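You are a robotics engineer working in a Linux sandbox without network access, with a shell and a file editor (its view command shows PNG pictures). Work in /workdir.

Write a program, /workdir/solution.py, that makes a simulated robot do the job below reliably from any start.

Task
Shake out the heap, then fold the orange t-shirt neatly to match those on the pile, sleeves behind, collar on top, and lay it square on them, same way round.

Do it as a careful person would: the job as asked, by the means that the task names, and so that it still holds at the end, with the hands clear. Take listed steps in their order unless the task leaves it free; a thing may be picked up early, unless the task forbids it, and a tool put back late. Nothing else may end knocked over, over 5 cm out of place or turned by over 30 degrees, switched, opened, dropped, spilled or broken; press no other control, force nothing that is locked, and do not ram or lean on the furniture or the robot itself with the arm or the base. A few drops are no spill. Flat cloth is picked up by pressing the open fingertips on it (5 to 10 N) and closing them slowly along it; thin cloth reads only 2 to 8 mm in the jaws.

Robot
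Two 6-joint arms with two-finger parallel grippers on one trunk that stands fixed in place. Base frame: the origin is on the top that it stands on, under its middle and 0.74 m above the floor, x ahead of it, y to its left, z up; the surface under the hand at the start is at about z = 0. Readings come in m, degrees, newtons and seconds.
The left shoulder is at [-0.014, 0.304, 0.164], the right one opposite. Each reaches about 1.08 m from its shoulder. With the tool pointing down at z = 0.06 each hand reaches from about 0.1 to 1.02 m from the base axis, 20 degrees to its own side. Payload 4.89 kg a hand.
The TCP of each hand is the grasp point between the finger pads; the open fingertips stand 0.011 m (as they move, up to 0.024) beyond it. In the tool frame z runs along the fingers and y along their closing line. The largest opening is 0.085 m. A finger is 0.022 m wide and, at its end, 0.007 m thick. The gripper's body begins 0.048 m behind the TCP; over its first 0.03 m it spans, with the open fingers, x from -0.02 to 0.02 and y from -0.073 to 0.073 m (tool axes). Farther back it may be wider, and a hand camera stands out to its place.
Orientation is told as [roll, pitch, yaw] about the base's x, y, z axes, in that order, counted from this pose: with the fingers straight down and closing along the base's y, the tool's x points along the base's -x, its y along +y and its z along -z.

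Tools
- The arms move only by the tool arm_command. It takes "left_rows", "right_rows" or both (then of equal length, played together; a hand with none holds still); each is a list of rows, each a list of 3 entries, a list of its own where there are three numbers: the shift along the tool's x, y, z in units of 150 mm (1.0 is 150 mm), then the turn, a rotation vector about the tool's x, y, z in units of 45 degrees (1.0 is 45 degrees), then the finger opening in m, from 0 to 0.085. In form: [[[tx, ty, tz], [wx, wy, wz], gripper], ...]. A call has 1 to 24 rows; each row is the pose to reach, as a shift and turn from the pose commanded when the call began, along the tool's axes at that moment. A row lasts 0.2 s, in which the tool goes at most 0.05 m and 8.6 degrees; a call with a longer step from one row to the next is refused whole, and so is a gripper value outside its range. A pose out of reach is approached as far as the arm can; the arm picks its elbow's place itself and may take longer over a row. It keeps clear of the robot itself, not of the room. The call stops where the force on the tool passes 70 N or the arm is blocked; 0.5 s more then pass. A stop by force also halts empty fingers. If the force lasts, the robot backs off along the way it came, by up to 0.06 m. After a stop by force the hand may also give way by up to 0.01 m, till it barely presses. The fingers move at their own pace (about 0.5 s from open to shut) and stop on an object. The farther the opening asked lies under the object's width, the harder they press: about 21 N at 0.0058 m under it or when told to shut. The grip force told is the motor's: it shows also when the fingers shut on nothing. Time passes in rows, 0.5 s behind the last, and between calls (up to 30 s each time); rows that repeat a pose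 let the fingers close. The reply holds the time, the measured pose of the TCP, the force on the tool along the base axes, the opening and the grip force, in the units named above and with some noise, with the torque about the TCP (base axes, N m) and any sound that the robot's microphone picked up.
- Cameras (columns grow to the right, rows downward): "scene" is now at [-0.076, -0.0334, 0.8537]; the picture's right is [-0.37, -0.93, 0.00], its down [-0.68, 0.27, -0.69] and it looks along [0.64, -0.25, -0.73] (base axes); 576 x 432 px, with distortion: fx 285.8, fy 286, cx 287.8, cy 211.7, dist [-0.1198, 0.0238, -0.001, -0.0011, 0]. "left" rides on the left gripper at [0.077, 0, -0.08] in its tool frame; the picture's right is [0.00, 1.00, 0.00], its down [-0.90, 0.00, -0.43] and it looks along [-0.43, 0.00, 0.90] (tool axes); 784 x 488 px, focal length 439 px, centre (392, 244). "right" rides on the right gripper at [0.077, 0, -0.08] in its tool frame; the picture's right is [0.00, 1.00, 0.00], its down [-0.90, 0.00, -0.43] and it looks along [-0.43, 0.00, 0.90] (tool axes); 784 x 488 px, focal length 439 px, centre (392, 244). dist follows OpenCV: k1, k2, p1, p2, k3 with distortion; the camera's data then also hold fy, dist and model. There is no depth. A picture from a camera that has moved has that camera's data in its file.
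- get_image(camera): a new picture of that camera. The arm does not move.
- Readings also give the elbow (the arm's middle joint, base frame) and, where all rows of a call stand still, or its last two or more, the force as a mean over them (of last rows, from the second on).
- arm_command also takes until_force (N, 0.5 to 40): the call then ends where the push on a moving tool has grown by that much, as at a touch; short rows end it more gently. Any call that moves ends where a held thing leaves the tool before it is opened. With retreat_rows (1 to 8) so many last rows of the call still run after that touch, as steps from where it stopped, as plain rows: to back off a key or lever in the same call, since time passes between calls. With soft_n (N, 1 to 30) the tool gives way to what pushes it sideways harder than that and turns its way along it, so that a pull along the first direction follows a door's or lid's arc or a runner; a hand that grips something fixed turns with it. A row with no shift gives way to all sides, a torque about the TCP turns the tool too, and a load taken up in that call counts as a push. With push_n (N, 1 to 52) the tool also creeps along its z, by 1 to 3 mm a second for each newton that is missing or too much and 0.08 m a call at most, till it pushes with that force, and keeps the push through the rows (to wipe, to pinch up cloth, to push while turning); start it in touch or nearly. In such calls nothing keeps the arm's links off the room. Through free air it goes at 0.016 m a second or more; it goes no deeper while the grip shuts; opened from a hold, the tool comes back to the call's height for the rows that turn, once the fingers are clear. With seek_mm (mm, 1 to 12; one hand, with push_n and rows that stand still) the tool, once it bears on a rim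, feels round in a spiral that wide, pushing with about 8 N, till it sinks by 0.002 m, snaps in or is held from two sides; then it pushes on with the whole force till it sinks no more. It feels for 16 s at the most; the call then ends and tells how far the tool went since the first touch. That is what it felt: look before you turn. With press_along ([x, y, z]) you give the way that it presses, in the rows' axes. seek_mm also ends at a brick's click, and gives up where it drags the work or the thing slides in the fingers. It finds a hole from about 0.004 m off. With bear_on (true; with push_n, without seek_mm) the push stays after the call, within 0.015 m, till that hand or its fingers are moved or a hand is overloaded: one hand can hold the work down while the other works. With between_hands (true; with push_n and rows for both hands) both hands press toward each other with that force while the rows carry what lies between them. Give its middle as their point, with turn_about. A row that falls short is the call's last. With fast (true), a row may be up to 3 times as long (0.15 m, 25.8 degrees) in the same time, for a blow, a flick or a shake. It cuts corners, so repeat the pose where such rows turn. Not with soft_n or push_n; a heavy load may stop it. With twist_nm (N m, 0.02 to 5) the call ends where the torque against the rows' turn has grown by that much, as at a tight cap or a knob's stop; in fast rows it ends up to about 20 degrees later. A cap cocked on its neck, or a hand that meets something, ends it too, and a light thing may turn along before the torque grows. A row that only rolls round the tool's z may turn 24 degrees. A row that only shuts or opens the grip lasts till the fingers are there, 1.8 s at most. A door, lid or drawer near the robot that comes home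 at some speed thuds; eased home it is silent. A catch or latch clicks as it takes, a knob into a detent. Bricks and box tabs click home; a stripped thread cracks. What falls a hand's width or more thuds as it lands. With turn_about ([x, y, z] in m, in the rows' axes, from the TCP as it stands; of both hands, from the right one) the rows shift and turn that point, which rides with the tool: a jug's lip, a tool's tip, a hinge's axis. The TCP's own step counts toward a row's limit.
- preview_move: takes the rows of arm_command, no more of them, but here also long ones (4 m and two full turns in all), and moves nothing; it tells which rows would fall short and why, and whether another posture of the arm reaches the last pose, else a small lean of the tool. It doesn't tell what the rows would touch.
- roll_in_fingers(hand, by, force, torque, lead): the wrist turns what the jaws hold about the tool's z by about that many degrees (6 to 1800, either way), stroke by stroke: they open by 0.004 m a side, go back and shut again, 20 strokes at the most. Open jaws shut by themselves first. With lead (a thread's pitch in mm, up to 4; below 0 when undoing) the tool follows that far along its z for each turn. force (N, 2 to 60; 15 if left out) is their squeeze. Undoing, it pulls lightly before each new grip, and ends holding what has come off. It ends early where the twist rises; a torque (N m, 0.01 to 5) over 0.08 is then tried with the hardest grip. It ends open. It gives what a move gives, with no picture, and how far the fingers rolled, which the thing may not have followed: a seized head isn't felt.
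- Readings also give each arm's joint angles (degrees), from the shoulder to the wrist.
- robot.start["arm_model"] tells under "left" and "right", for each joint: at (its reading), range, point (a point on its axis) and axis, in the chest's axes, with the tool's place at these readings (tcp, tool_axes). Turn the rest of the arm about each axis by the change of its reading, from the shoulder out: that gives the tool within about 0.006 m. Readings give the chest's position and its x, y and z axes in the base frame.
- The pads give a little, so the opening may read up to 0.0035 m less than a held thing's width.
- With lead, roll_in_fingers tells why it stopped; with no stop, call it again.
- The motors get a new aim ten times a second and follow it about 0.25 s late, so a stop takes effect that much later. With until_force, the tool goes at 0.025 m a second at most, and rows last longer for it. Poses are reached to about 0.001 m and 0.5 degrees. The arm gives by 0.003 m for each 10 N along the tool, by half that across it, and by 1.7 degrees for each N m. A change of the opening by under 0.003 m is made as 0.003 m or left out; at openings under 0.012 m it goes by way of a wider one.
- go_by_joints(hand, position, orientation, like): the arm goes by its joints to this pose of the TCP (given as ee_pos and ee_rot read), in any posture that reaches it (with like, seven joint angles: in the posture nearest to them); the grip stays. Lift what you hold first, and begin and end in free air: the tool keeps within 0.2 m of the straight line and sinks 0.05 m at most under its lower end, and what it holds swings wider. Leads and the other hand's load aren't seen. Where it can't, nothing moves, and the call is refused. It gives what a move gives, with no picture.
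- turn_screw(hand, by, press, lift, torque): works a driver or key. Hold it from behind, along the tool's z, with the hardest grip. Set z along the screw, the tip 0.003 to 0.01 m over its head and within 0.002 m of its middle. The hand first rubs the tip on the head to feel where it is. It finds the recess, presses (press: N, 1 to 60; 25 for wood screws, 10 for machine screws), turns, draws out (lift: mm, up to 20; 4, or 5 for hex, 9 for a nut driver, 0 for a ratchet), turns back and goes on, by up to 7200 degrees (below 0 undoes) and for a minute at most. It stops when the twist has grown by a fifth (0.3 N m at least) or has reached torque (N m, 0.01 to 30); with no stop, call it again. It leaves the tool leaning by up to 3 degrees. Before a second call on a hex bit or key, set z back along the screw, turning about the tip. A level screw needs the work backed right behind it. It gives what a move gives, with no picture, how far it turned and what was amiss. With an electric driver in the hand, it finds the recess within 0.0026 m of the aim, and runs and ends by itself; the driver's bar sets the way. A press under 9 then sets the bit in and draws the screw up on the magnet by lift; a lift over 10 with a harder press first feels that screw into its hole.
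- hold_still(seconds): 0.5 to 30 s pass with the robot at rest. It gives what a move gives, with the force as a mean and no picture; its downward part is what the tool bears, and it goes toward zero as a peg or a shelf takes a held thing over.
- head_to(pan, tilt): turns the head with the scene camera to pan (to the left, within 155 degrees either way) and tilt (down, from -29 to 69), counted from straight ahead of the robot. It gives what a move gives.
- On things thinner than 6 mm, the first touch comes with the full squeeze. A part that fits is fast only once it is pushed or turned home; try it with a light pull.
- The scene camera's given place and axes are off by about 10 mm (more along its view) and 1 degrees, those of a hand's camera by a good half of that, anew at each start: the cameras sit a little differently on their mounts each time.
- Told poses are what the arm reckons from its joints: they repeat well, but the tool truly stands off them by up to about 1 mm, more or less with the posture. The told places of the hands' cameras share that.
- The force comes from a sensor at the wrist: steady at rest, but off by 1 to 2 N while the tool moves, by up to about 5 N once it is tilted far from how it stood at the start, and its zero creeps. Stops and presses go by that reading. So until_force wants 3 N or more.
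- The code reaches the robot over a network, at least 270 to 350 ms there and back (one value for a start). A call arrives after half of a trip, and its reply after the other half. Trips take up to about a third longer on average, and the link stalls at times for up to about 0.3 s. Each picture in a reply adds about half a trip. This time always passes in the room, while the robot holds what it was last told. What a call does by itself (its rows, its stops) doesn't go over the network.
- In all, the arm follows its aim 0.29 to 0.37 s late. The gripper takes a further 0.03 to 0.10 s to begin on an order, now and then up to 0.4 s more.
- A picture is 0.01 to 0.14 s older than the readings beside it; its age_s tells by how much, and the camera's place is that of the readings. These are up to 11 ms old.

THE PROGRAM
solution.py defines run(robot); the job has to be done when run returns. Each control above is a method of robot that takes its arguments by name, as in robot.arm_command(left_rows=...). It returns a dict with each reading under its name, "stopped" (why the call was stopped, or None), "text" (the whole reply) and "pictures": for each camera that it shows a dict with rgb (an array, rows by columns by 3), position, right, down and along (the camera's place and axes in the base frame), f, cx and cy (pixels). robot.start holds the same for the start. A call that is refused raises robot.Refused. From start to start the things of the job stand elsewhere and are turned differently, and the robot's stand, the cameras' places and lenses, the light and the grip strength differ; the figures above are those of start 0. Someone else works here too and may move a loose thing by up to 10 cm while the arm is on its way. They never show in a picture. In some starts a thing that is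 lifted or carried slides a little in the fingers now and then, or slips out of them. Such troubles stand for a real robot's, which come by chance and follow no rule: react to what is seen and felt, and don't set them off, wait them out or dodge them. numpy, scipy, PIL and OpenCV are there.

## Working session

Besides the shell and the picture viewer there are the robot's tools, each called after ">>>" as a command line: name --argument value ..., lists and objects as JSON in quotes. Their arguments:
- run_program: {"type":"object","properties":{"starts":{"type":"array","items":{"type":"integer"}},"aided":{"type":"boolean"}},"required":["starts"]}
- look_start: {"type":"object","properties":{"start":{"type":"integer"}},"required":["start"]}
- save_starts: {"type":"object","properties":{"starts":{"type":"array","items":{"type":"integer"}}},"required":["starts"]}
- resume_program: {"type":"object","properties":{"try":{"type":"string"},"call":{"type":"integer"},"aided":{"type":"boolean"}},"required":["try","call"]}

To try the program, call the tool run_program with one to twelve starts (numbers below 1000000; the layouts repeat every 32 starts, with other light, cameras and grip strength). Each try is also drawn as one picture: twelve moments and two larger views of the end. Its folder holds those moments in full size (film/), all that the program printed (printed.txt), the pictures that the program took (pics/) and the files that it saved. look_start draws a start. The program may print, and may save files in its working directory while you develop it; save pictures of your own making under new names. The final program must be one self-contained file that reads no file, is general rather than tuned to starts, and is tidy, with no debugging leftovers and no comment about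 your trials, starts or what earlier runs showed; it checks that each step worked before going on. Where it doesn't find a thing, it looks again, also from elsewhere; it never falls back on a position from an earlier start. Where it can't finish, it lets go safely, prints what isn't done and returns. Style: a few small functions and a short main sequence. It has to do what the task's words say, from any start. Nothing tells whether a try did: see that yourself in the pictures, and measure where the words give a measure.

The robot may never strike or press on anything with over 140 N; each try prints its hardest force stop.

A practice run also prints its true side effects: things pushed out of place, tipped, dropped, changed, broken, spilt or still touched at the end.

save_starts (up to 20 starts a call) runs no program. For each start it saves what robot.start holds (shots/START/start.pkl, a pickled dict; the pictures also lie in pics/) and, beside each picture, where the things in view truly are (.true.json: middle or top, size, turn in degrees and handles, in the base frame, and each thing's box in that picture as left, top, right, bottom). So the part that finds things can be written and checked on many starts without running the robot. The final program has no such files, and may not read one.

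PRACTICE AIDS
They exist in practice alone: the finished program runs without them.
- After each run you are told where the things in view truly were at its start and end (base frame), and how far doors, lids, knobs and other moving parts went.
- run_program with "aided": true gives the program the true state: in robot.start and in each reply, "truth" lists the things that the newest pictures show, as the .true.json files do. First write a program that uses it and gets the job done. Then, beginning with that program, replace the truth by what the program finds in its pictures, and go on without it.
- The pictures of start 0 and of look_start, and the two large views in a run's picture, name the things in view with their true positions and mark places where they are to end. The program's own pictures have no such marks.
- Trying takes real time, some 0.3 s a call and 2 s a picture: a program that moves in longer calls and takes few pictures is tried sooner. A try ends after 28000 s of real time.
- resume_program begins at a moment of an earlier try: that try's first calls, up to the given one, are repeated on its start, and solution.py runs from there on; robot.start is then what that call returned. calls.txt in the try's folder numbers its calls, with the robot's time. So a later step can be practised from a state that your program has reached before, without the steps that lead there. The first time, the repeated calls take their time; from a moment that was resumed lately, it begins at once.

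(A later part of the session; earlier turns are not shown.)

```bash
        level = np.broadcast_to(level, np.shape(wished)[:-1]).ravel()
        tight = np.nonzero(costs)[0]
        for some in np.array_split(tight, len(tight) // 400 + 1) if len(tight) else ():
            tried = np.repeat(poses[some, None], len(leans), 1)
            along = unit(np.radians(tried[..., 3]))
            tried[..., 4:] += leans[:, :1] * along + ~level[some, None, None] * leans[:, 1:] * along[..., ::-1] * [-1, 1]
            cost = shortfall(self.margin(hand, tried)) + 0.3 * (norm(leans) / 45) ** 2
            poses[some], costs[some] = tried[np.arange(len(some)), cost.argmin(1)], cost.min(1)
        return poses.reshape(np.shape(wished)), costs.reshape(np.shape(wished)[:-1])

    def rate(self, tracks, leans=ROUGH):
        """For each track (key poses of one or two grips, a pinch first): its cost, and each hand's poses for it."""
        count, keys, grips = tracks.shape[:3]
        choices = {}
        for hand, grip, flip in itertools.product(HANDS[2 - grips:], range(grips), (0, 180)):
            wished = tracks[:, :, grip].copy()
            turn = (wished[..., 3] + flip - np.degrees(heading(wished[..., :2] - SHOULDER[hand][:2]))).mean(1)
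            wished[..., 3] += flip - 360 * np.round(turn / 360)[:, None]
            poses, costs = self.settle(hand, wished, np.arange(keys) == 0, leans)
            choices[hand, grip, flip] = poses, costs.sum(1), arm_balls(hand, poses)[0]
        if grips == 1:
            options = [(cost, poses[:, None]) for poses, cost, _ in choices.values()]
        else:
            pairs = [(choices["left", g, a], choices["right", 1 - g, b]) for g, a, b in itertools.product((0, 1), (0, 180), (0, 180))]
            options = [(a[1] + b[1] + shortfall(arms_gap(a[2], b[2])).sum(1), np.stack([a[0], b[0]], 1)) for a, b in pairs]
        costs, poses = (np.array(column) for column in zip(*options))
        return costs.min(0), poses[costs.argmin(0), np.arange(count)]

    def plan(self, tracks, extra=0):
        """The best of these tracks as each hand's key poses."""
        costs, poses = self.rate(tracks, FINE)
        best = (costs + extra).argmin()
        if costs[best] > 8:
            raise Trouble("the arms cannot make that move")
        return dict(zip(HANDS[2 - tracks.shape[2]:], poses[best]))

    def choose(self, footprint, tracks):
        """The frame on the table where this footprint has room and the tracks that go with the frame are easiest."""
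        random = np.random.default_rng(0)
        frames = np.c_[place(self.table, random.uniform(-0.8, 0, (40000, 2))), random.uniform(-np.pi, np.pi, 40000)]
        for count in (160, 60):
            cramped = 100 * np.maximum(0.025 - self.free(place(frames, footprint)).min(1), 0)
            kept = np.argsort(cramped + random.uniform(0, 1, len(frames)))[:count]
            costs = cramped[kept] + sum(self.rate(track)[0] for track in tracks(frames[kept]))
            best = frames[kept][np.argsort(costs)[:4]]
            frames = np.vstack([best, *(best + random.normal(0, [0.025, 0.025, 0.12], (20, 4, 3)))])
        return best[0], costs.min()


def track(frames, spots, twist=90):
    """Poses from frames (track, key) and spots (key, grip: across, along, height, lean across, lean along)."""
    spots = np.array(spots, float)
    frames = np.broadcast_to(frames, (len(frames), len(spots), 3))
    yaw = np.degrees(np.unwrap(frames[..., 2:], axis=1)) + twist
    columns = [place(frames, spots[..., :2]), spots[..., 2:3], yaw[..., None], place(frames * [0, 0, 1], spots[..., 3:])]
    return np.concatenate([np.broadcast_to(c, (len(frames), *spots.shape[:2], c.shape[-1])) for c in columns], -1)


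def between(a, b, share=0.5):
    return a + share * np.concatenate([(b - a)[..., :2], wrap(b - a)[..., 2:]], -1)
E
cat > dev/v/c_cell.py <<'E'


# ---------------------------------------------------------------- the robot at work

class Moved(Trouble):
    """The shirt is not where it was seen, or the fingers found nothing there."""


class Cell:
    def __init__(self, robot):
        self.robot, self.state, self.room = robot, robot.start, Room()
        self.grip, self.yaw = dict.fromkeys(HANDS, 0.085), dict.fromkeys(HANDS, 0.0)
        self.cast = self.fix = self.shirt = self.dropped_at = None

    def axes(self, hand):
        return Rotation.from_euler("xyz", self.state[hand + "_ee_rot"], degrees=True).as_matrix() @ DOWN

    def pose(self, hand):
        axes = self.axes(hand)
        turn = np.cross(UP, -axes[:, 2])
        turn *= np.arccos(np.clip(-axes[2, 2], -1, 1)) / max(norm(turn), 1e-9)
        yaw = heading((Rotation.from_rotvec(-turn).as_matrix() @ axes @ DOWN)[:, 0])
        yaw = self.yaw[hand] + np.degrees(wrap(yaw - np.radians(self.yaw[hand])))
        return np.array([*(self.state[hand + "_ee_pos"] + TIP * axes[:, 2]), yaw, *np.degrees([turn[1], -turn[0]])])

    def holds(self, hand):
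        return self.state[hand + "_gripper_width"] > 0.0012

    def send(self, paths, **options):
        """One call through these poses, each with its finger opening."""
        rows = {}
        for hand, path in paths.items():
            path, axes = np.array(path), self.axes(hand)
            goals = tool_axes(path)
            shifts = (path[:, :3] - TIP * goals[:, :, 2] - self.state[hand + "_ee_pos"]) @ axes / 0.15
            turns = Rotation.from_matrix(axes.T @ goals).as_rotvec(degrees=True) / 45
            rows[hand + "_rows"] = [[s.tolist(), t.tolist(), float(g)] for s, t, g in zip(shifts, turns, path[:, 6])]
        self.state = self.robot.arm_command(**rows, **options)
        for hand, path in paths.items():
            self.grip[hand], self.yaw[hand] = path[-1][6], path[len(path) // 2][3]
        if "passed its limit" in (self.state["stopped"] or ""):
            raise Trouble("a hand met something")

    def rows(self, keys):
        """Rows from here through the keys, which give each of their hands a pose, with or without an opening."""
        now = {hand: np.append(self.pose(hand), self.grip[hand]) for hand in keys[0]}
        paths = {hand: [] for hand in now}
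        for key in keys:
            goal = {hand: np.append(key[hand], now[hand][6])[:7] for hand in now}
            legs = int(max(norm((goal[h] - now[h])[:3]) / 0.14 + abs(goal[h] - now[h])[3] / 120 for h in now)) + 1
            stops = {hand: np.linspace(now[hand], goal[hand], legs + 1) for hand in now}
            for hand, poses in stops.items():
                poses[:, 6] = goal[hand][6]
                if legs > 1:
                    poses[1:-1, :6] = self.room.settle(hand, poses[1:-1, :6])[0]
            for leg in range(legs):
                steps = [poses[leg + 1] - poses[leg] for poses in stops.values()]
                count = int(max(max((norm(s[4:6]) + abs(s[3])) / 8, (norm(s[:3]) + TIP * np.radians(norm(s[4:6]))) / 0.047) for s in steps)) + 1
                for hand, poses in stops.items():
                    paths[hand] += list(np.linspace(poses[leg], poses[leg + 1], count + 1)[1:])
            now = goal
        return {hand: np.array(path) for hand, path in paths.items()}

    def move(self, *keys):
        """Goes through the keys, takes up the way again where a call ends early, and tells whether it arrived."""
        paths, setbacks = self.rows(keys), 0
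        while setbacks < 3:
            self.send({hand: path[:24] for hand, path in paths.items()})
            off = np.max([norm((path[:24, :6] - self.pose(hand)) * [1, 1, 1, 0.002, 0.002, 0.002]) for hand, path in paths.items()], axis=0)
            done = len(off) if off[-1] < 0.015 else off.argmin() + 1
            setbacks += off[-1] >= 0.015
            rest = [{hand: path[k] for hand, path in paths.items()} for k in range(done, len(paths[next(iter(paths))]))]
            if not rest:
                return off[-1] < 0.015
            paths = self.rows(rest)
        return False

    def raised(self, poses, by):
        return {hand: self.room.settle(hand, pose[:6] + np.append(by * UP, [0, 0, 0]))[0] for hand, pose in poses.items()}

    # ------------------------------------------------------------ looking

    def picture(self, hand):
        pic = self.robot.get_image(camera=hand)["pictures"][hand]
        return corrected(dict(pic, cast=self.cast[hand]), self.fix[hand]) if self.fix else pic

    def watch_from(self, **poses):
        self.move({hand: np.append(self.room.settle(hand, pose)[0], 0.085) for hand, pose in poses.items()})
        return [self.picture(hand) for hand in poses]

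    def overview(self, shift=0.0):
        return self.watch_from(left=[0.42 - shift, -0.02 + shift, 0.47, 90, 0, 10], right=[0.42 - shift, -0.26 + shift, 0.47, -90, 0, -10])

    def survey(self):
        """Calibrates the hand cameras and finds the table and the pile."""
        pics = [self.robot.start["pictures"][hand] for hand in HANDS]
        pics += self.watch_from(left=[0.36, 0.04, 0.33, 0, 0, 0], right=[0.4, -0.26, 0.33, 0, 0, 0])
        pics += self.watch_from(left=[0.36, 0.04, 0.38, -80, 0, 0], right=[0.4, -0.24, 0.38, -135, 0, 0])
        pics += self.overview()
        self.cast = {hand: colour_cast(pics[k::2]) for k, hand in enumerate(HANDS)}
        shots = [(hand, dict(pic, cast=self.cast[hand])) for hand, pic in zip(HANDS * 4, pics)]
        self.fix = calibrate(shots)
        pics = [corrected(pic, self.fix[hand]) for hand, pic in shots]
        cloth, wood, _, seen = from_above(pics[-2:], 0.0)
        self.room.table = find_table(cloth, wood, seen)
        for shift in (0.08, 0.16, 0.0):
            cloth, _, white, _ = from_above(pics, PILE_TOP)
            shapes = [Shape(mask, white) for mask in parts(cloth, 0.02)]
            for shape in sorted(shapes, key=lambda s: abs(s.area - 0.055) + 0.1 * (s.emblem is None))[:2]:
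                if self.measure_pile(shape.centre):
                    return
            pics = self.overview(shift)
        raise Trouble("the pile is not in view")

    def look_down(self, point, height):
        """The cloth at this point as the left camera sees it from straight above."""
        self.move({"right": self.room.settle("right", [0.45, -0.3, 0.42, -90, 0, -10])[0]})
        for yaw in (-45, 0):
            ahead = unit(np.radians(yaw))
            cloth, _, white, _ = from_above(self.watch_from(left=[*(point + 0.02 * ahead), 0.36, yaw, *(12 * ahead)]), height)
            masks = parts(cloth & (norm(GRID - point) < 0.3))
            if masks:
                return Shape(min(masks, key=lambda mask: norm(GRID[mask] - point).mean()), white)
        return None

    def measure_pile(self, near):
        shape = self.look_down(near, PILE_TOP - 0.01)
        if shape is None or shape.emblem is None:
            return False
        frame, size = shape.rectangle(heading(shape.emblem - shape.centre))
        if abs(size - [2 * FOLD, LENGTH / 2]).max() > 0.035 or shape.area < 0.85 * size.prod():
            return False
        self.room.pile, self.room.pile_size = frame, size
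        return True

    def look(self):
        """The shirt as it lies now."""
        for shift in (0.0, 0.0, 0.1):
            cloth, wood, white, _ = from_above(self.overview(shift), 0.006)
            off_pile = self.room.off_pile(GRID)
            if wood[off_pile < -0.015].mean() > 0.08 and self.measure_pile(self.room.pile[:2]):
                continue
            cloth &= local(self.room.table, GRID).max(-1) < 0.04
            masks = parts(cloth & (off_pile > 0.02), 0.012) or parts(cloth)
            if masks:
                self.shirt = Shape(masks[0], white)
                return self.shirt
        raise Trouble("the shirt is not in view")

    # ------------------------------------------------------------ handling cloth

    def aim(self, poses):
        """Hovers over the poses and shifts them by as much as the cloth's edge is seen to be off from there."""
        hover = self.raised(poses, 0.13)
        if "left" not in poses:
            self.move({"left": self.room.settle("left", [0.35, 0.3, 0.35, 0, 0, 0])[0]})
        if not self.move({hand: np.append(pose, 0.085) for hand, pose in hover.items()}):
            raise Trouble("the hands did not get over the shirt")
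        for hand, pose in poses.items():
            cloth, _, _, seen = from_above([self.picture(hand)], pose[2] + 0.003)
            near = seen & (norm(GRID - pose[:2]) < 0.05) & (self.room.off_pile(GRID) > 0.015)
            if near.sum() > 400:
                shifts = np.stack(np.meshgrid(*[np.arange(-0.04, 0.041, 0.004)] * 2), -1).reshape(-1, 2)
                wrong = ((sample(self.shirt.field, GRID[near] - shifts[:, None]) > 0) != cloth[near]).mean(1)
                best = (wrong + 2 * norm(shifts)).argmin()
                if wrong[best] > 0.2 or norm(shifts[best]) > 0.03:
                    raise Moved("the shirt has been moved")
                pose[:2] += shifts[best]

    def pinch(self, poses, opening):
        """Presses the open fingertips on the cloth and closes them along it."""
        self.aim(poses)
        missing = dict(poses)
        for attempt in range(3):
            above = {hand: np.append(pose, opening) for hand, pose in self.raised(missing, 0.04).items()}
            self.move(above, {hand: pose + [0, 0, 0.011 * np.sin(np.radians(norm(pose[4:]))), 0, 0, 0] for hand, pose in missing.items()})
            self.send({hand: [[*self.pose(hand), opening], [*self.pose(hand), 0]] for hand in missing}, push_n=7)
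            missing = {hand: pose.copy() for hand, pose in missing.items() if not self.holds(hand)}
            if not missing:
                return
            for pose in missing.values():
                pose[:2] = self.shirt.inset(pose[:2], self.shirt.depth(pose[None, :2])[0] + 0.008)
        self.release(poses)
        raise Moved("the fingers found no cloth")

    def release(self, hands, sweep=(0, 0)):
        """Opens the fingers, brushes the cloth's edge flat with them if asked, and draws them back."""
        poses = {hand: self.pose(hand) for hand in hands}
        swept = {hand: pose + [*sweep, 0, 0, 0, 0] for hand, pose in poses.items()}
        back = {hand: pose - [*(0.03 * tool_axes(pose)[:, 2]), 0, 0, 0] for hand, pose in swept.items()}
        self.send({hand: [[*pose, 0.03]] for hand, pose in poses.items()})
        self.move(swept, self.raised(back, 0), self.raised(back, 0.1))
        self.dropped_at = np.mean([pose[:2] for pose in poses.values()], axis=0)

    def follow(self, plan, first, last=None):
        keys = [dict(zip(plan, poses)) for poses in zip(*plan.values())]
        self.move(*keys[first:last])

    def shake(self, hands, depth):
        drops = np.array([depth, 0, depth, 0, 0])[:, None] * [0, 0, 1, 0, 0, 0, 0]
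        self.send({hand: np.append(self.pose(hand), 0) - drops for hand in hands}, fast=True)

    def stretch(self, plan, key, limit):
        """Draws the hands apart till the cloth is taut, and widens the rest of the plan to match."""
        now = {hand: self.pose(hand) for hand in HANDS}
        line = now["left"][:2] - now["right"][:2]
        if limit > norm(line) + 0.01:
            step = (limit / norm(line) - 1) * line / 2
            self.send(self.rows([{hand: now[hand] + [*(sign * step), 0, 0, 0, 0] for hand, sign in zip(HANDS, (1, -1))}]), until_force=3)
        span = norm((self.pose("left") - self.pose("right"))[:2]) - (0.02 if self.state["stopped"] else 0)
        middle, lines = (plan["left"] + plan["right"])[key:, :2] / 2, (plan["left"] - plan["right"])[key:, :2]
        for hand, sign in zip(HANDS, (1, -1)):
            plan[hand][key:, :2] = middle + sign * span / 2 * lines / norm(lines)[:, None]
            plan[hand][key:] = self.room.settle(hand, plan[hand][key:])[0]
        self.follow(plan, key, key + 1)


def first(plan):
    return {hand: poses[0] for hand, poses in plan.items()}
E
cat > dev/v/d_task.py <<'E'


# ---------------------------------------------------------------- hanging the shirt up and laying it down

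HANG = 3


def line_frame(a, b):
    """The frame between two grips, with b on its right."""
    return np.array([*(a + b) / 2, heading(b - a) + np.pi / 2])


def hang_tracks(start, span, ends, end_span, height, way=1, lean=0):
    """Tracks that lift cloth from the start frame till it hangs and draw it down onto the table, to the end frames."""
    ends = ends + [0, 0, np.pi * (way < 0)]
    run = height - 0.02
    hang = ends - np.pad(way * run * unit(ends[:, 2]), ((0, 0), (0, 1)))
    start = np.broadcast_to(start, ends.shape)
    frames = np.stack([start, between(start, hang, 0.2), between(start, hang, 0.6), hang, between(hang, ends), ends], 1)
    keys = zip([span] * 3 + [end_span] * 3, [0.002, 0.35 * height, 0.85 * height, height, height / 2, 0.014], [0, 0, 0, 0, lean / 2, lean])
    return track(frames, [[(sign * width / 2, 0, z, 0, way * tilt) for sign in ((-1, 1) if span else (0,))] for width, z, tilt in keys])


def pinch_track(frames, a, b):
    a, b = np.array(a), np.array(b)
    return track(frames[:, None], [[(*a, 0.002, 0, 0), (*b, 0.002, 0, 0)]], np.degrees(heading(b - a)) - 90)


def dangle(cell, shirt):
    """Lifts the shirt by one place, shakes it, and draws it out on the table so that its lowest part lies last."""
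    ends = shirt.ends()
    compact = norm(ends[1] - ends[0]) < 0.3 or cell.room.ground(shirt.centre)
    if compact:
        starts = [np.append(shirt.inset(shirt.centre, 0.03), angle) for angle in (0, np.pi / 2)]
    else:
        ends = sorted(ends, key=lambda end: 0 if cell.dropped_at is None else -norm(end - cell.dropped_at))
        starts = [np.append(shirt.inset(end, 0.012), heading(shirt.centre - end) + turn) for turn in (np.pi / 2, 0) for end in ends]
    rope = [(-0.07, 0.02), (0.07, 0.02), (-0.09, -0.3), (0.09, -0.3), (-0.06, -0.55), (0.06, -0.55)]
    goal, _ = cell.room.choose(rope, lambda frames: [hang_tracks(starts[0], 0, frames, 0, 0.66)[:, [0, 3, 4, 5]], pinch_track(frames, (0, 0), (0, -0.5))])
    plan = cell.room.plan(np.vstack([hang_tracks(start, 0, goal[None], 0, 0.66) for start in starts]), np.array([0, 3, 1, 4])[:len(starts)])
    plan["right"][0, 2] += cell.room.ground(plan["right"][0, :2])
    (take_from_top if compact else Cell.pinch)(cell, first(plan), 0.04)
    cell.follow(plan, 1, HANG + 1)
    cell.shake(plan, 0.12)
    cell.follow(plan, HANG + 1)
    cell.release(plan)


def take_from_top(cell, poses, opening):
    """Grips a heap no deeper than it takes to get hold of it."""
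    pose = poses["right"]
    cell.aim(poses)
    for height in np.arange(0.075, pose[2] + 0.012, -0.022):
        spot = cell.room.settle("right", [*pose[:2], height, *pose[3:]])[0]
        cell.move({"right": [*spot, opening]})
        cell.send({"right": [[*spot, 0]]})
        if cell.holds("right"):
            return
        cell.send({"right": [[*spot, opening]]})
    cell.pinch(poses, opening)


def spread(cell, grips, reach, height, footprint, ways, then=()):
    """Takes the shirt by two places, stretches and shakes it, and draws it down flat."""
    start, span = line_frame(*grips), norm(grips[1] - grips[0])
    options = []
    for way in ways:
        def tracks(frames):
            later = [pinch_track(frames, *mirror(then, way))] if len(then) else []
            return [hang_tracks(start, span, frames, max(reach, span), height, way)] + later
        goal, cost = cell.room.choose(mirror(footprint, way), tracks)
        options.append((cost, tracks(goal[None])[0]))
    plan = cell.room.plan(min(options, key=lambda option: option[0])[1])
    cell.pinch(first(plan), 0.04)
    slack = {hand: poses.copy() for hand, poses in plan.items()}
    line = (plan["left"] - plan["right"])[HANG, :2]
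    for hand, sign in zip(HANDS, (1, -1)):
        slack[hand][HANG, :2] -= sign * (1 - span / norm(line)) * line / 2
    cell.follow(slack, 1, HANG + 1)
    cell.stretch(plan, HANG, reach)
    cell.shake(plan, 0.1)
    cell.follow(plan, HANG + 1)
    cell.release(plan)


def spread_by_ends(cell, shirt):
    ends = shirt.ends()
    if norm(ends[1] - ends[0]) < 0.4:
        return dangle(cell, shirt)
    footprint = [(-0.29, 0), (0.29, 0), (-0.22, -0.2), (0.22, -0.2), (-0.12, -0.35), (0.12, -0.35)]
    spread(cell, [shirt.inset(end, 0.012) for end in ends], 0.58, 0.42, footprint, (1, -1))


def spread_by_lobe(cell, shirt):
    """Takes the tip that lies farthest from the shape's long axis, and the nearer end."""
    ends = shirt.ends()
    depths = abs(local(line_frame(*ends), shirt.hull)[:, 1])
    tip = shirt.hull[depths.argmax()]
    if depths.max() < 0.15:
        return dangle(cell, shirt)
    footprint = [(-0.22, 0), (0.22, 0), (-0.24, -0.2), (0.24, -0.2), (-0.24, -0.45), (0.24, -0.45)]
    spread(cell, [shirt.inset(point, 0.012) for point in (tip, ends[norm(ends - tip).argmin()])], 0.42, 0.5, footprint, (1, -1))


def spread_by_side(cell, shirt, side, frame):
    """Takes the cuff and the hem's corner of one side and lays the shirt down with its print up."""
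    grips = np.array([shirt.inset(point, 0.012) for point in place(frame, mirror([CUFF, HEM], side))])[::side]
    held = line_frame(CUFF, HEM)
    footprint = mirror(local(held, [(0.28, 0.38), (0.182, 0), (0.058, 0.498), (-0.14, 0.465), (-0.182, 0.3), (-0.182, 0)]), side)
    then = mirror(local(held, [(FOLD, 0.463), (FOLD, 0.014)]), side)
    spread(cell, grips, norm(CUFF - HEM) + 0.03, 0.5, footprint, [1 if print_up(shirt, frame) else -1], then)


def print_up(shirt, frame):
    return shirt.emblem is not None and norm(local(frame, shirt.emblem) - EMBLEM) < 0.04


def shake_out(cell):
    """Works on the shirt till it lies open with its print up; gives its sides that lie smooth."""
    moves, side_holds = itertools.cycle([dangle, dangle, spread_by_ends, spread_by_lobe]), 0
    for _ in range(18):
        shirt = cell.look()
        sides = find_sides(shirt)
        smooth = [(side, frame) for share, side, frame in sides if share > 0.9 and print_up(shirt, frame) and shirt.area > 0.165]
        if smooth:
            return smooth
        try:
            side_holds = side_holds + 1 if sides[0][0] > 0.6 and side_holds < 3 else 0
            if side_holds:
                spread_by_side(cell, shirt, *sides[0][1:])
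            else:
                next(moves)(cell, shirt)
        except Trouble as trouble:
            print("trying again:", trouble)
            let_go(cell)
    raise Trouble("the shirt does not come to lie open")


# ---------------------------------------------------------------- folding

def side_tracks(frames, side, crease=FOLD - 0.005):
    arcs = [[(side * (crease + (a - crease) * np.cos(s)), b, 0.014 + 0.85 * (a - crease) * np.sin(s), -side * 40 * max(2 * s / np.pi - 1, 0), 0)
             for a, b in (CUFF, HEM)] for s in np.radians(np.arange(0, 181, 30))]
    tracks = track(frames[:, None], arcs, 0)
    tracks[:, 0, :, 2] = 0.002
    return tracks


def cross_tracks(frames, grips=((-0.087, 0.472), (0.087, 0.472))):
    arc = [(1, 0.004, 0), (0.93, 0.07, 0), (0.76, 0.15, 0), (0.5, 0.2, 0.3), (0.27, 0.14, 0.7), (0.12, 0.06, 1), (0.02, 0.024, 1)]
    return track(frames[:, None], [[(a, share * b, z, 12 * np.sign(a), -V["lean"] * tilt) for a, b in grips] for share, z, tilt in arc], V["twist"])


def pile_tracks(frames, pile, size=(2 * FOLD, LENGTH / 2)):
    half, edge, H = size[0] / 2 - 0.022, size[1] / 2 - 0.016, V["H"]
    pile = np.broadcast_to(pile, frames.shape)
    keys = [(frames, edge, 0.008, 0), (frames, edge - 0.05, 0.11, 0), (between(frames, pile), edge - 0.16, H, 0),
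            (pile, -0.15, H, 0), (pile, 0.03, 0.13, 25), (pile, edge, PILE_TOP + 0.02, 30)]
    spots = [[(sign * half, along, z, 12 * sign, tilt) for sign in (-1, 1)] for _, along, z, tilt in keys]
    return track(np.stack([key[0] for key in keys], 1), spots)


def turn_over(cell, sides):
    """Lifts the shirt along one fold line and lays it on its front, with that side folded onto its back."""
    options = []
    for side, frame in sides:
        grips = place(frame, mirror([(FOLD, 0.463), (FOLD, 0.014)], side))[::side]
        start, span = line_frame(*grips), norm(grips[1] - grips[0])

        def tracks(frames):
            ends = np.c_[place(frames, [(-side * FOLD, 0.2385)])[:, 0], frames[:, 2] + side * np.pi / 2]
            packets = np.c_[place(frames, [(0, LENGTH / 4)])[:, 0], frames[:, 2]]
            return [hang_tracks(start, span, ends, span + 0.006, 0.42, -1), side_tracks(frames, side)[:, ::3],
                    cross_tracks(frames)[:, ::3], pile_tracks(packets, cell.room.pile)[:, :3]]
        outline = np.vstack([mirror(OPEN_SIDE, side), mirror(FOLDED_SIDE, -side)])
        goal, cost = cell.room.choose(outline[::4], tracks)
        options.append((cost, side, goal, outline, tracks(goal[None])[0]))
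    _, side, goal, outline, way = min(options, key=lambda option: option[0])
    plan = cell.room.plan(way)
    cell.pinch(first(plan), 0.04)
    cell.follow(plan, 1, HANG + 1)
    cell.shake(plan, 0.04)
    cell.follow(plan, HANG + 1)
    cell.release(plan)
    return side, check(cell, outline, goal, "the shirt did not come down flat")


def check(cell, outline, frame, complaint):
    shirt = cell.look()
    frame, share = shirt.fit(outline, frame)
    if share < 0.75 or shirt.emblem is not None:
        raise Trouble(complaint)
    return frame


def fold_side(cell, side, frame):
    plan = cell.room.plan(side_tracks(frame[None], side))
    cell.pinch(first(plan), 0.04)
    cell.follow(plan, 1)
    cell.release(plan, -side * V["sweep"] * unit(frame[2] - np.pi / 2))
    return check(cell, np.vstack([FOLDED_SIDE, mirror(FOLDED_SIDE, -1)]), frame, "the sides are not folded straight")


def fold_across(cell, frame):
    """Folds the collar's end over onto the hem; gives the packet's frame, headed to the fold, and its size."""
    spots = local(frame, cell.shirt.points)
    grips = []
    for edge, sign in zip(np.percentile(spots[abs(spots[:, 1] - 0.44) < 0.015, 0], [1, 99]), (1, -1)):
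        across = edge + sign * V["in_a"]
        grips.append((across, spots[abs(spots[:, 0] - across) < 0.005, 1].max() - V["in_b"]))
    plan = cell.room.plan(cross_tracks(frame[None], grips))
    cell.pinch(first(plan), V["w"])
    cell.follow(plan, 1)
    cell.release(plan, -V["sweep"] * unit(frame[2]))
    return check_packet(cell.look(), frame[2])


def check_packet(shirt, near):
    frame, size = shirt.rectangle(near)
    if shirt.emblem is None or abs(local(frame, shirt.emblem)[0]) > 0.03:
        raise Trouble("the shirt's front is not on top")
    if abs(size - [2 * FOLD, LENGTH / 2]).max() > 0.04 or shirt.area < 0.8 * size.prod():
        raise Trouble("the folded shirt is not square")
    return frame, size


def lay_on_pile(cell, frame, size):
    cell.measure_pile(cell.room.pile[:2])
    plan = cell.room.plan(pile_tracks(frame[None], cell.room.pile, size))
    cell.pinch(first(plan), 0.045)
    cell.follow(plan, 1)
    cell.release(plan)
    stack = cell.look_down(cell.room.pile[:2], PILE_TOP + 0.005)


def let_go(cell):
    if min(cell.grip.values()) < 0.02:
        cell.release([hand for hand in HANDS if cell.grip[hand] < 0.02])


def run(robot):
    cell = Cell(robot)
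    cell.survey()
    try:
        side, frame = turn_over(cell, shake_out(cell))
        frame = fold_side(cell, side, frame)
        lay_on_pile(cell, *fold_across(cell, frame))
    except Trouble as trouble:
        print("not done:", trouble)
        let_go(cell)
E
cat > dev/v/z_dev.py <<'E'


# ======== development hooks
import os, time, pickle, traceback
from PIL import Image
np.set_printoptions(suppress=True, precision=3, linewidth=250)
try: START = int(os.getcwd().split('start')[-1].split('_')[0])
except ValueError: START = 0
T0 = time.time(); CELLS = []; COUNT = [0]; PICS = []
def log(*a):
    t = CELLS[0].state['time'] if CELLS else 0
    with open('log.txt', 'a') as f: f.write(f'[{time.time()-T0:5.0f} {t:5.0f}] ' + ' '.join(map(str, a)) + '\n')
def hands(c): return ' '.join(f"{h[0]}{c.pose(h)[:3].round(3)}{c.pose(h)[3:].round(0)} F{c.state[h+'_contact_force']} w{c.state[h+'_gripper_width']}" for h in HANDS)
def short(r):
    if isinstance(r, (tuple, list)): return '(' + ', '.join(short(x) for x in r) + ')'
    if isinstance(r, Shape): return f'Shape(area {r.area:.3f} c {r.centre} emb {r.emblem})'
    if isinstance(r, (float, np.floating)): return f'{r:.3f}'
    if isinstance(r, dict): return '{' + ' '.join(f'{k[0]}:{v[0].round(2)}..{v[-1].round(2)}' for k, v in r.items()) + '}'
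    return str(r)[:80]
def hook(owner, name, before=False, state=False):
    f = owner[name] if isinstance(owner, dict) else getattr(owner, name)
    def g(*a, **k):
        if before: log('>>', name)
        try: r = f(*a, **k)
        except Trouble as e: log('!!', name, e); raise
        if r is not None or state: log(name, short(r) if r is not None else '', hands(CELLS[0]) if state else '')
        return r
    owner.__setitem__(name, g) if isinstance(owner, dict) else setattr(owner, name, g)
def rgb_top(pics, height):
    best = np.zeros(GRID.shape[:2]); out = np.zeros((*best.shape, 3), 'u1')
    for pic in pics:
        rays = np.dstack([GRID, np.full(best.shape, height)]) - pic['position']; d = np.maximum(rays @ pic['along'], 1e-3)
        u, v = ((pic[c] + pic['f'] * (rays @ pic[x]) / d).astype('f4') for c, x in (('cx', 'right'), ('cy', 'down')))
        w = cv2.remap(colours(pic)[3].astype('f4'), u, v, 1) / (1 + norm(rays[..., :2]))
        out[w > best] = cv2.remap(pic['rgb'], u, v, 1)[w > best]; best = np.maximum(best, w)
    return out
_fa = from_above
def from_above(pics, height):
    PICS[:] = [pics, height]; return _fa(pics, height)
def snap(tag, shape):
    c = CELLS[0]; COUNT[0] += 1; im = rgb_top(*PICS); px = lambda p: np.round((np.asarray(p) - CORNER) / CELL).astype('i4')
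    if c.room.pile is not None: cv2.polylines(im, [px(place(c.room.pile, c.room.pile_size / 2 * np.array([[1, 1], [1, -1], [-1, -1], [-1, 1]])))], True, (0, 0, 255))
    cv2.polylines(im, [px(place(c.room.table, [(-1, 0), (0, 0), (0, -.8)]))], False, (0, 0, 255))
    Image.fromarray(np.ascontiguousarray(np.swapaxes(im, 0, 1)[::-1, ::-1][50:])).save(f'top{COUNT[0]:02d}_{tag}.png')
    if shape is not None: np.savez_compressed(f'shape{COUNT[0]:02d}.npz', mask=shape.field > 0, emblem=np.array([] if shape.emblem is None else shape.emblem), table=c.room.table, pile=np.array([]) if c.room.pile is None else c.room.pile)
    log('picture', COUNT[0], tag)
_look, _down, _init, _send, _pic = Cell.look, Cell.look_down, Cell.__init__, Cell.send, Cell.picture
def look(c): s = _look(c); snap('look', s); return s
def look_down(c, *a): s = _down(c, *a); snap('down', s); return s
def init(c, r): _init(c, r); CELLS[:] = [c]
def send(c, paths, **k):
    try: _send(c, paths, **k)
    finally:
        odd = [l[:260] for l in c.state['text'].split('\n') if 'reach' in l or 'sound' in l or 'heard' in l]
        if c.state['stopped'] or odd: log('  call:', (c.state['stopped'] or '')[:200], *odd, hands(c))
Cell.look, Cell.look_down, Cell.__init__, Cell.send = look, look_down, init, send
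_aim = Cell.aim
def aim(c, poses):
    old = {h: p[:2].copy() for h, p in poses.items()}; _aim(c, poses); log('aim', *[poses[h][:2] - old[h] for h in poses])
Cell.aim = aim
_rel = Cell.release
def release(c, *a): log('release', hands(c)); _rel(c, *a)
Cell.release = release
for n in ('pinch', 'stretch'): hook(Cell, n, state=True)
for n in ('look', 'look_down'): hook(Cell, n)
for n in ('fit', 'rectangle'): hook(Shape, n)
for n in ('plan', 'choose'): hook(Room, n)
for n in ('find_table',): hook(globals(), n)
hook(globals(), 'take_from_top', state=True)
for n in ('dangle', 'spread_by_ends', 'spread_by_lobe', 'spread_by_side', 'turn_over', 'fold_side', 'fold_across', 'lay_on_pile'): hook(globals(), n, True)
_run = run
def run(robot):
    try: _run(robot)
    except Exception: log(traceback.format_exc()); raise
    log('end')
E
cat > dev/v/y_var.py <<'E'


import os
try: _n = int(os.getcwd().split('start')[-1].split('_')[0])
except ValueError: _n = 0
_C = [dict(lean=0, twist=90, sweep=.03, in_a=.02, in_b=.014, w=.04), dict(lean=30, twist=90, sweep=0, in_a=.02, in_b=.014, w=.04), dict(lean=20, twist=0, sweep=.03, in_a=.014, in_b=.025, w=.04)]
V = dict(_C[_n % 3], H=[.19, .22, .25][_n // 3 % 3])
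E
cat > build.sh <<'E'
#!/bin/sh
cd /workdir/dev/v; cat a_see.py b_arm.py c_cell.py d_task.py y_var.py z_dev.py > /workdir/solution.py
E
chmod +x build.sh; ./build.sh; grep -n "0\.07\|z *=" dev/e2.py | head
```

```text
19:    z = tip(w) + (.001 if v == 3 else .004)
```

```bash
cd /workdir; ls; ls dev dev/v; cat build.sh; wc -l dev/v/*.py; cat dev/v/a_see.py
```

```text
build.sh
dev
pics
runs
shots
solution.py
start0
dev:
base.py
cal.py
dbg.py
e1.py
e2.py
e3.py
fake.py
geo.py
kin.py
mont.py
p_move.py
p_see.py
p_see2.py
tops.py
v

dev/v:
a_see.py
b_arm.py
c_cell.py
d_task.py
y_var.py
z_dev.py
#!/bin/sh
cd /workdir/dev/v; cat a_see.py b_arm.py c_cell.py d_task.py y_var.py z_dev.py > /workdir/solution.py
  217 dev/v/a_see.py
  152 dev/v/b_arm.py
  219 dev/v/c_cell.py
  250 dev/v/d_task.py
    7 dev/v/y_var.py
   75 dev/v/z_dev.py
  920 total
"""Shakes out a t-shirt, folds it like those on the pile and lays it on them."""
import itertools

import cv2
import numpy as np
from scipy import ndimage, optimize
from scipy.spatial.transform import Rotation

HANDS = ("left", "right")
UP = np.array([0.0, 0.0, 1.0])


class Trouble(Exception):
    """A step did not work."""


def unit(angle):
    return np.stack([np.cos(angle), np.sin(angle)], -1)


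def heading(v):
    return np.arctan2(v[..., 1], v[..., 0])


def norm(v):
    return np.linalg.norm(v, axis=-1)


def wrap(angle):
    return (angle + np.pi) % (2 * np.pi) - np.pi


def place(frame, points):
    """Base coordinates of (across, along) points in frames (x, y, heading of 'along')."""
    frame, points = np.asarray(frame, float)[..., None, :], np.asarray(points, float)
    return frame[..., :2] + points[..., :1] * unit(frame[..., 2] - np.pi / 2) + points[..., 1:] * unit(frame[..., 2])


def local(frame, points):
    return (points - frame[:2]) @ unit(frame[2] - np.array([np.pi / 2, 0])).T


# ---------------------------------------------------------------- pictures

CELL = 0.002
CORNER = np.array([-0.3, -1.0])
GRID = np.stack(np.meshgrid(np.arange(700), np.arange(850)), -1) * CELL + CORNER


def sample(image, points):
    cells = np.clip(np.round((points - CORNER) / CELL).astype(int), 0, np.array(image.shape[::-1]) - 1)
    return image[cells[..., 1], cells[..., 0]]


def corrected(pic, fix):
    axes = np.array([pic["right"], pic["down"], pic["along"]])
    right, down, along = Rotation.from_rotvec(fix[3:]).as_matrix() @ axes
    return dict(pic, position=pic["position"] + fix[:3] @ axes, right=right, down=down, along=along)


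def on_table(pic, pixels):
    rays = (pixels - [pic["cx"], pic["cy"]]) / pic["f"] @ np.array([pic["right"], pic["down"]]) + pic["along"]
    return (pic["position"] - rays * pic["position"][2] / rays[:, 2:])[:, :2]


def tints(pic):
    """Per pixel: how red, how yellow and how bright it is."""
    log = np.log(cv2.GaussianBlur(pic["rgb"].astype("f4"), (0, 0), 1.0) + 4)
    return np.dstack([log[..., 0] - log[..., 1], log[..., 0] - log[..., 2], log[..., 0]])


def colour_cast(pics):
    """The camera's tint, read off its grey fingers."""
    return np.min([np.median(tints(pic)[400:470, np.r_[110:160, 625:675]], axis=(0, 1)) for pic in pics], axis=0) * [1, 1, 0]


def colours(pic):
    """Masks of a hand camera's picture: orange cloth, wood, white, and what the fingers leave free."""
    red, yellow, bright = (tints(pic) - pic["cast"]).transpose(2, 0, 1)
    free = np.ones(red.shape, bool)
    free[315:, 30:255] = free[315:, 528:755] = False
    warm = free & (yellow > 0.17) & (bright > 3.5)
    cloth = warm & (red > 0.33) & (yellow > 0.55)
    return cloth, warm & ~cloth, free & ~warm & (bright > 4.3), free


def calibrate(shots):
    """How each hand camera sits on its mount, from the grain of the table seen from several places."""
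    sift, marks, pairs = cv2.SIFT_create(1500, contrastThreshold=0.005), [], []
    for _, pic in shots:
        wood = cv2.erode(colours(pic)[1].astype("u1"), np.ones((9, 9)))
        keys, codes = sift.detectAndCompute(cv2.GaussianBlur(pic["rgb"][..., 1], (0, 0), 1.0), wood)
        marks.append((np.array([key.pt for key in keys]), codes))
    for i, j in itertools.combinations([k for k, mark in enumerate(marks) if len(mark[0]) > 4], 2):
        near = norm(on_table(shots[i][1], marks[i][0])[:, None] - on_table(shots[j][1], marks[j][0])) < 0.04
        found = cv2.BFMatcher().knnMatch(marks[i][1], marks[j][1], 2, near.astype("u1"))
        good = [m[0] for m in found if len(m) == 2 and m[0].distance < min(0.7 * m[1].distance, 220)]
        pairs.append((i, j, marks[i][0][[m.queryIdx for m in good]], marks[j][0][[m.trainIdx for m in good]]))

    def misfit(x):
        pics = [corrected(pic, x.reshape(2, 6)[HANDS.index(hand)]) for hand, pic in shots]
        return np.concatenate([(on_table(pics[i], a) - on_table(pics[j], b)).ravel() for i, j, a, b in pairs] + [0.1 * x])
    x = np.zeros(12)
    for scale in (0.004, 0.001):
        x = optimize.least_squares(misfit, x, loss="cauchy", f_scale=scale).x
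    return dict(zip(HANDS, x.reshape(2, 6)))


def from_above(pics, height):
    """The masks on a level plane, each place taken from the picture that sees it best."""
    best, masks = np.zeros(GRID.shape[:2]), np.zeros((*GRID.shape[:2], 4), bool)
    for pic in pics:
        rays = np.dstack([GRID, np.full(best.shape, height)]) - pic["position"]
        depth = np.maximum(rays @ pic["along"], 1e-3)
        u, v = ((pic[c] + pic["f"] * (rays @ pic[axis]) / depth).astype("f4") for c, axis in (("cx", "right"), ("cy", "down")))
        seen = cv2.remap(np.dstack(colours(pic)).astype("f4"), u, v, cv2.INTER_LINEAR) > 0.5
        worth = seen[..., 3] * np.where(seen[..., :3].any(-1), 1, 0.3) / (1 + norm(rays[..., :2]))
        masks[worth > best] = seen[worth > best]
        best = np.maximum(best, worth)
    cloth, wood, white, seen = masks.transpose(2, 0, 1)
    disc = cv2.getStructuringElement(cv2.MORPH_ELLIPSE, (51, 51))
    cloth = ndimage.binary_opening(cloth, iterations=2)
    white = white & ndimage.binary_fill_holes(cv2.morphologyEx(cloth.astype("u1"), cv2.MORPH_CLOSE, disc))
    return ndimage.binary_fill_holes(ndimage.binary_closing(cloth | white, iterations=2)), wood, white, seen


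def parts(mask, least=0.004):
    labels, _ = ndimage.label(ndimage.binary_opening(mask, iterations=2))
    areas = np.bincount(labels.ravel()) * CELL ** 2
    return [labels == k for k in np.argsort(-areas) if k and areas[k] > least]


def find_table(cloth, wood, seen):
    """A frame on the table's far right corner, with 'along' pointing over the far edge."""
    tops = parts(ndimage.binary_opening(ndimage.binary_closing(cloth | wood, iterations=3), iterations=6), 0.1)
    if not tops:
        raise Trouble("the table is not in view")
    rim = GRID[tops[0] & ~ndimage.binary_erosion(tops[0]) & ndimage.binary_erosion(seen, iterations=10)]

    def edge(angle):
        reach = rim @ unit(angle)
        counts, bins = np.histogram(reach, np.arange(GRID[tops[0]].mean(0) @ unit(angle) + 0.1, 1.5, 0.002))
        counts = np.convolve(counts, [1, 2, 3, 2, 1], "same")
        return counts.max(), bins[counts.argmax()] + 0.001
    angle = max(np.radians(np.arange(-25, 65, 0.5)), key=lambda a: edge(a)[0] + edge(a - np.pi / 2)[0])
    return np.array([*(edge(angle)[1] * unit(angle) + edge(angle - np.pi / 2)[1] * unit(angle - np.pi / 2)), angle])


class Shape:
    """The silhouette of a piece of cloth, with the middle of its round print if that shows."""

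    def __init__(self, mask, white):
        self.points, self.area = GRID[mask], mask.sum() * CELL ** 2
        self.centre = self.points.mean(0)
        self.field = CELL * (ndimage.distance_transform_edt(mask) - ndimage.distance_transform_edt(~mask))
        self.hull = cv2.convexHull(self.points.astype("f4"))[:, 0].astype(float)
        prints = parts(ndimage.binary_fill_holes(ndimage.binary_closing(white & mask, iterations=3)), 0.002)
        self.emblem = GRID[prints[0]].mean(0) if prints else None

    def depth(self, points):
        """How far the points lie inside the outline."""
        return ndimage.map_coordinates(self.field, np.moveaxis((points - CORNER) / CELL, -1, 0)[::-1], order=1, mode="nearest")

    def inset(self, point, depth):
        """The place nearest to the point that lies this far inside the outline."""
        inner = self.points[sample(self.field, self.points) >= min(depth, self.field.max())]
        return inner[norm(inner - point).argmin()]

    def ends(self):
        gaps = norm(self.hull[:, None] - self.hull)
        return self.hull[list(np.unravel_index(gaps.argmax(), gaps.shape))]

    def rectangle(self, near):
        """The frame and size of the rectangle that the shape fills best, headed about as given."""
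        def bounds(angle):
            return np.percentile(local(np.array([0, 0, angle]), self.points[::3]), [1, 99], axis=0)
        angle = min(near + np.radians(np.arange(-45, 45)), key=lambda a: np.ptp(bounds(a), axis=0).prod())
        return np.array([*place([0, 0, angle], [bounds(angle).mean(0)])[0], angle]), np.ptp(bounds(angle), axis=0) / 0.98

    def fit(self, outline, frame):
        """The frame near the given one that lays the outline on the shape's, and the share that matches."""
        for scale in (0.02, 0.005):
            frame = optimize.least_squares(lambda f: self.depth(place(f, outline)), frame, loss="cauchy", f_scale=scale).x
        return frame, np.mean(abs(self.depth(place(frame, outline))) < 0.012)


# ---------------------------------------------------------------- the shirt's pattern

def dense(corners):
    corners = np.array(corners, float)
    run = np.append(0, np.cumsum(norm(np.diff(corners, axis=0))))
    return np.stack([np.interp(np.arange(0, run[-1], 0.012), run, c) for c in corners.T], -1)


FOLD, LENGTH, EMBLEM = 0.1075, 0.49, np.array([0.0, 0.322])
OPEN_SIDE = dense([(0.06, 0), (0.182, 0), (0.182, 0.29), (0.222, 0.28), (0.28, 0.38), (0.16, 0.455), (0.058, 0.498)])
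FOLDED_SIDE = dense([(0.03, 0), (FOLD, 0), (FOLD, 0.475), (0.058, 0.498)])
CUFF, HEM = np.array([0.255, 0.368]), np.array([0.167, 0.016])


def mirror(points, side):
    return np.asarray(points) * [side, 1]


def find_sides(shirt):
    """For the shirt's left and right side, best first: the share of its outline that shows, the side, the frame."""
    spots = shirt.centre + np.stack(np.meshgrid(*[np.arange(-0.15, 0.151, 0.015)] * 2), -1).reshape(-1, 2)
    normals = np.gradient(OPEN_SIDE, axis=0)[:, ::-1] * [1, -1]
    normals *= 0.018 / norm(normals)[:, None]
    found = []
    for side in (-1, 1):
        frames = np.vstack([np.c_[spots - place([0, 0, angle], [(0.1 * side, 0.25)]), np.full(len(spots), angle)]
                            for angle in np.radians(np.arange(0, 360, 5))])
        inner, outer = (sample(shirt.field, place(frames, mirror(OPEN_SIDE + k * normals, side))) for k in (-1, 1))
        frame, share = shirt.fit(mirror(OPEN_SIDE, side), frames[((inner > 0) & (outer < 0)).sum(1).argmax()])
        found.append((share, side, frame))
    return sorted(found, key=lambda item: -item[0])
```

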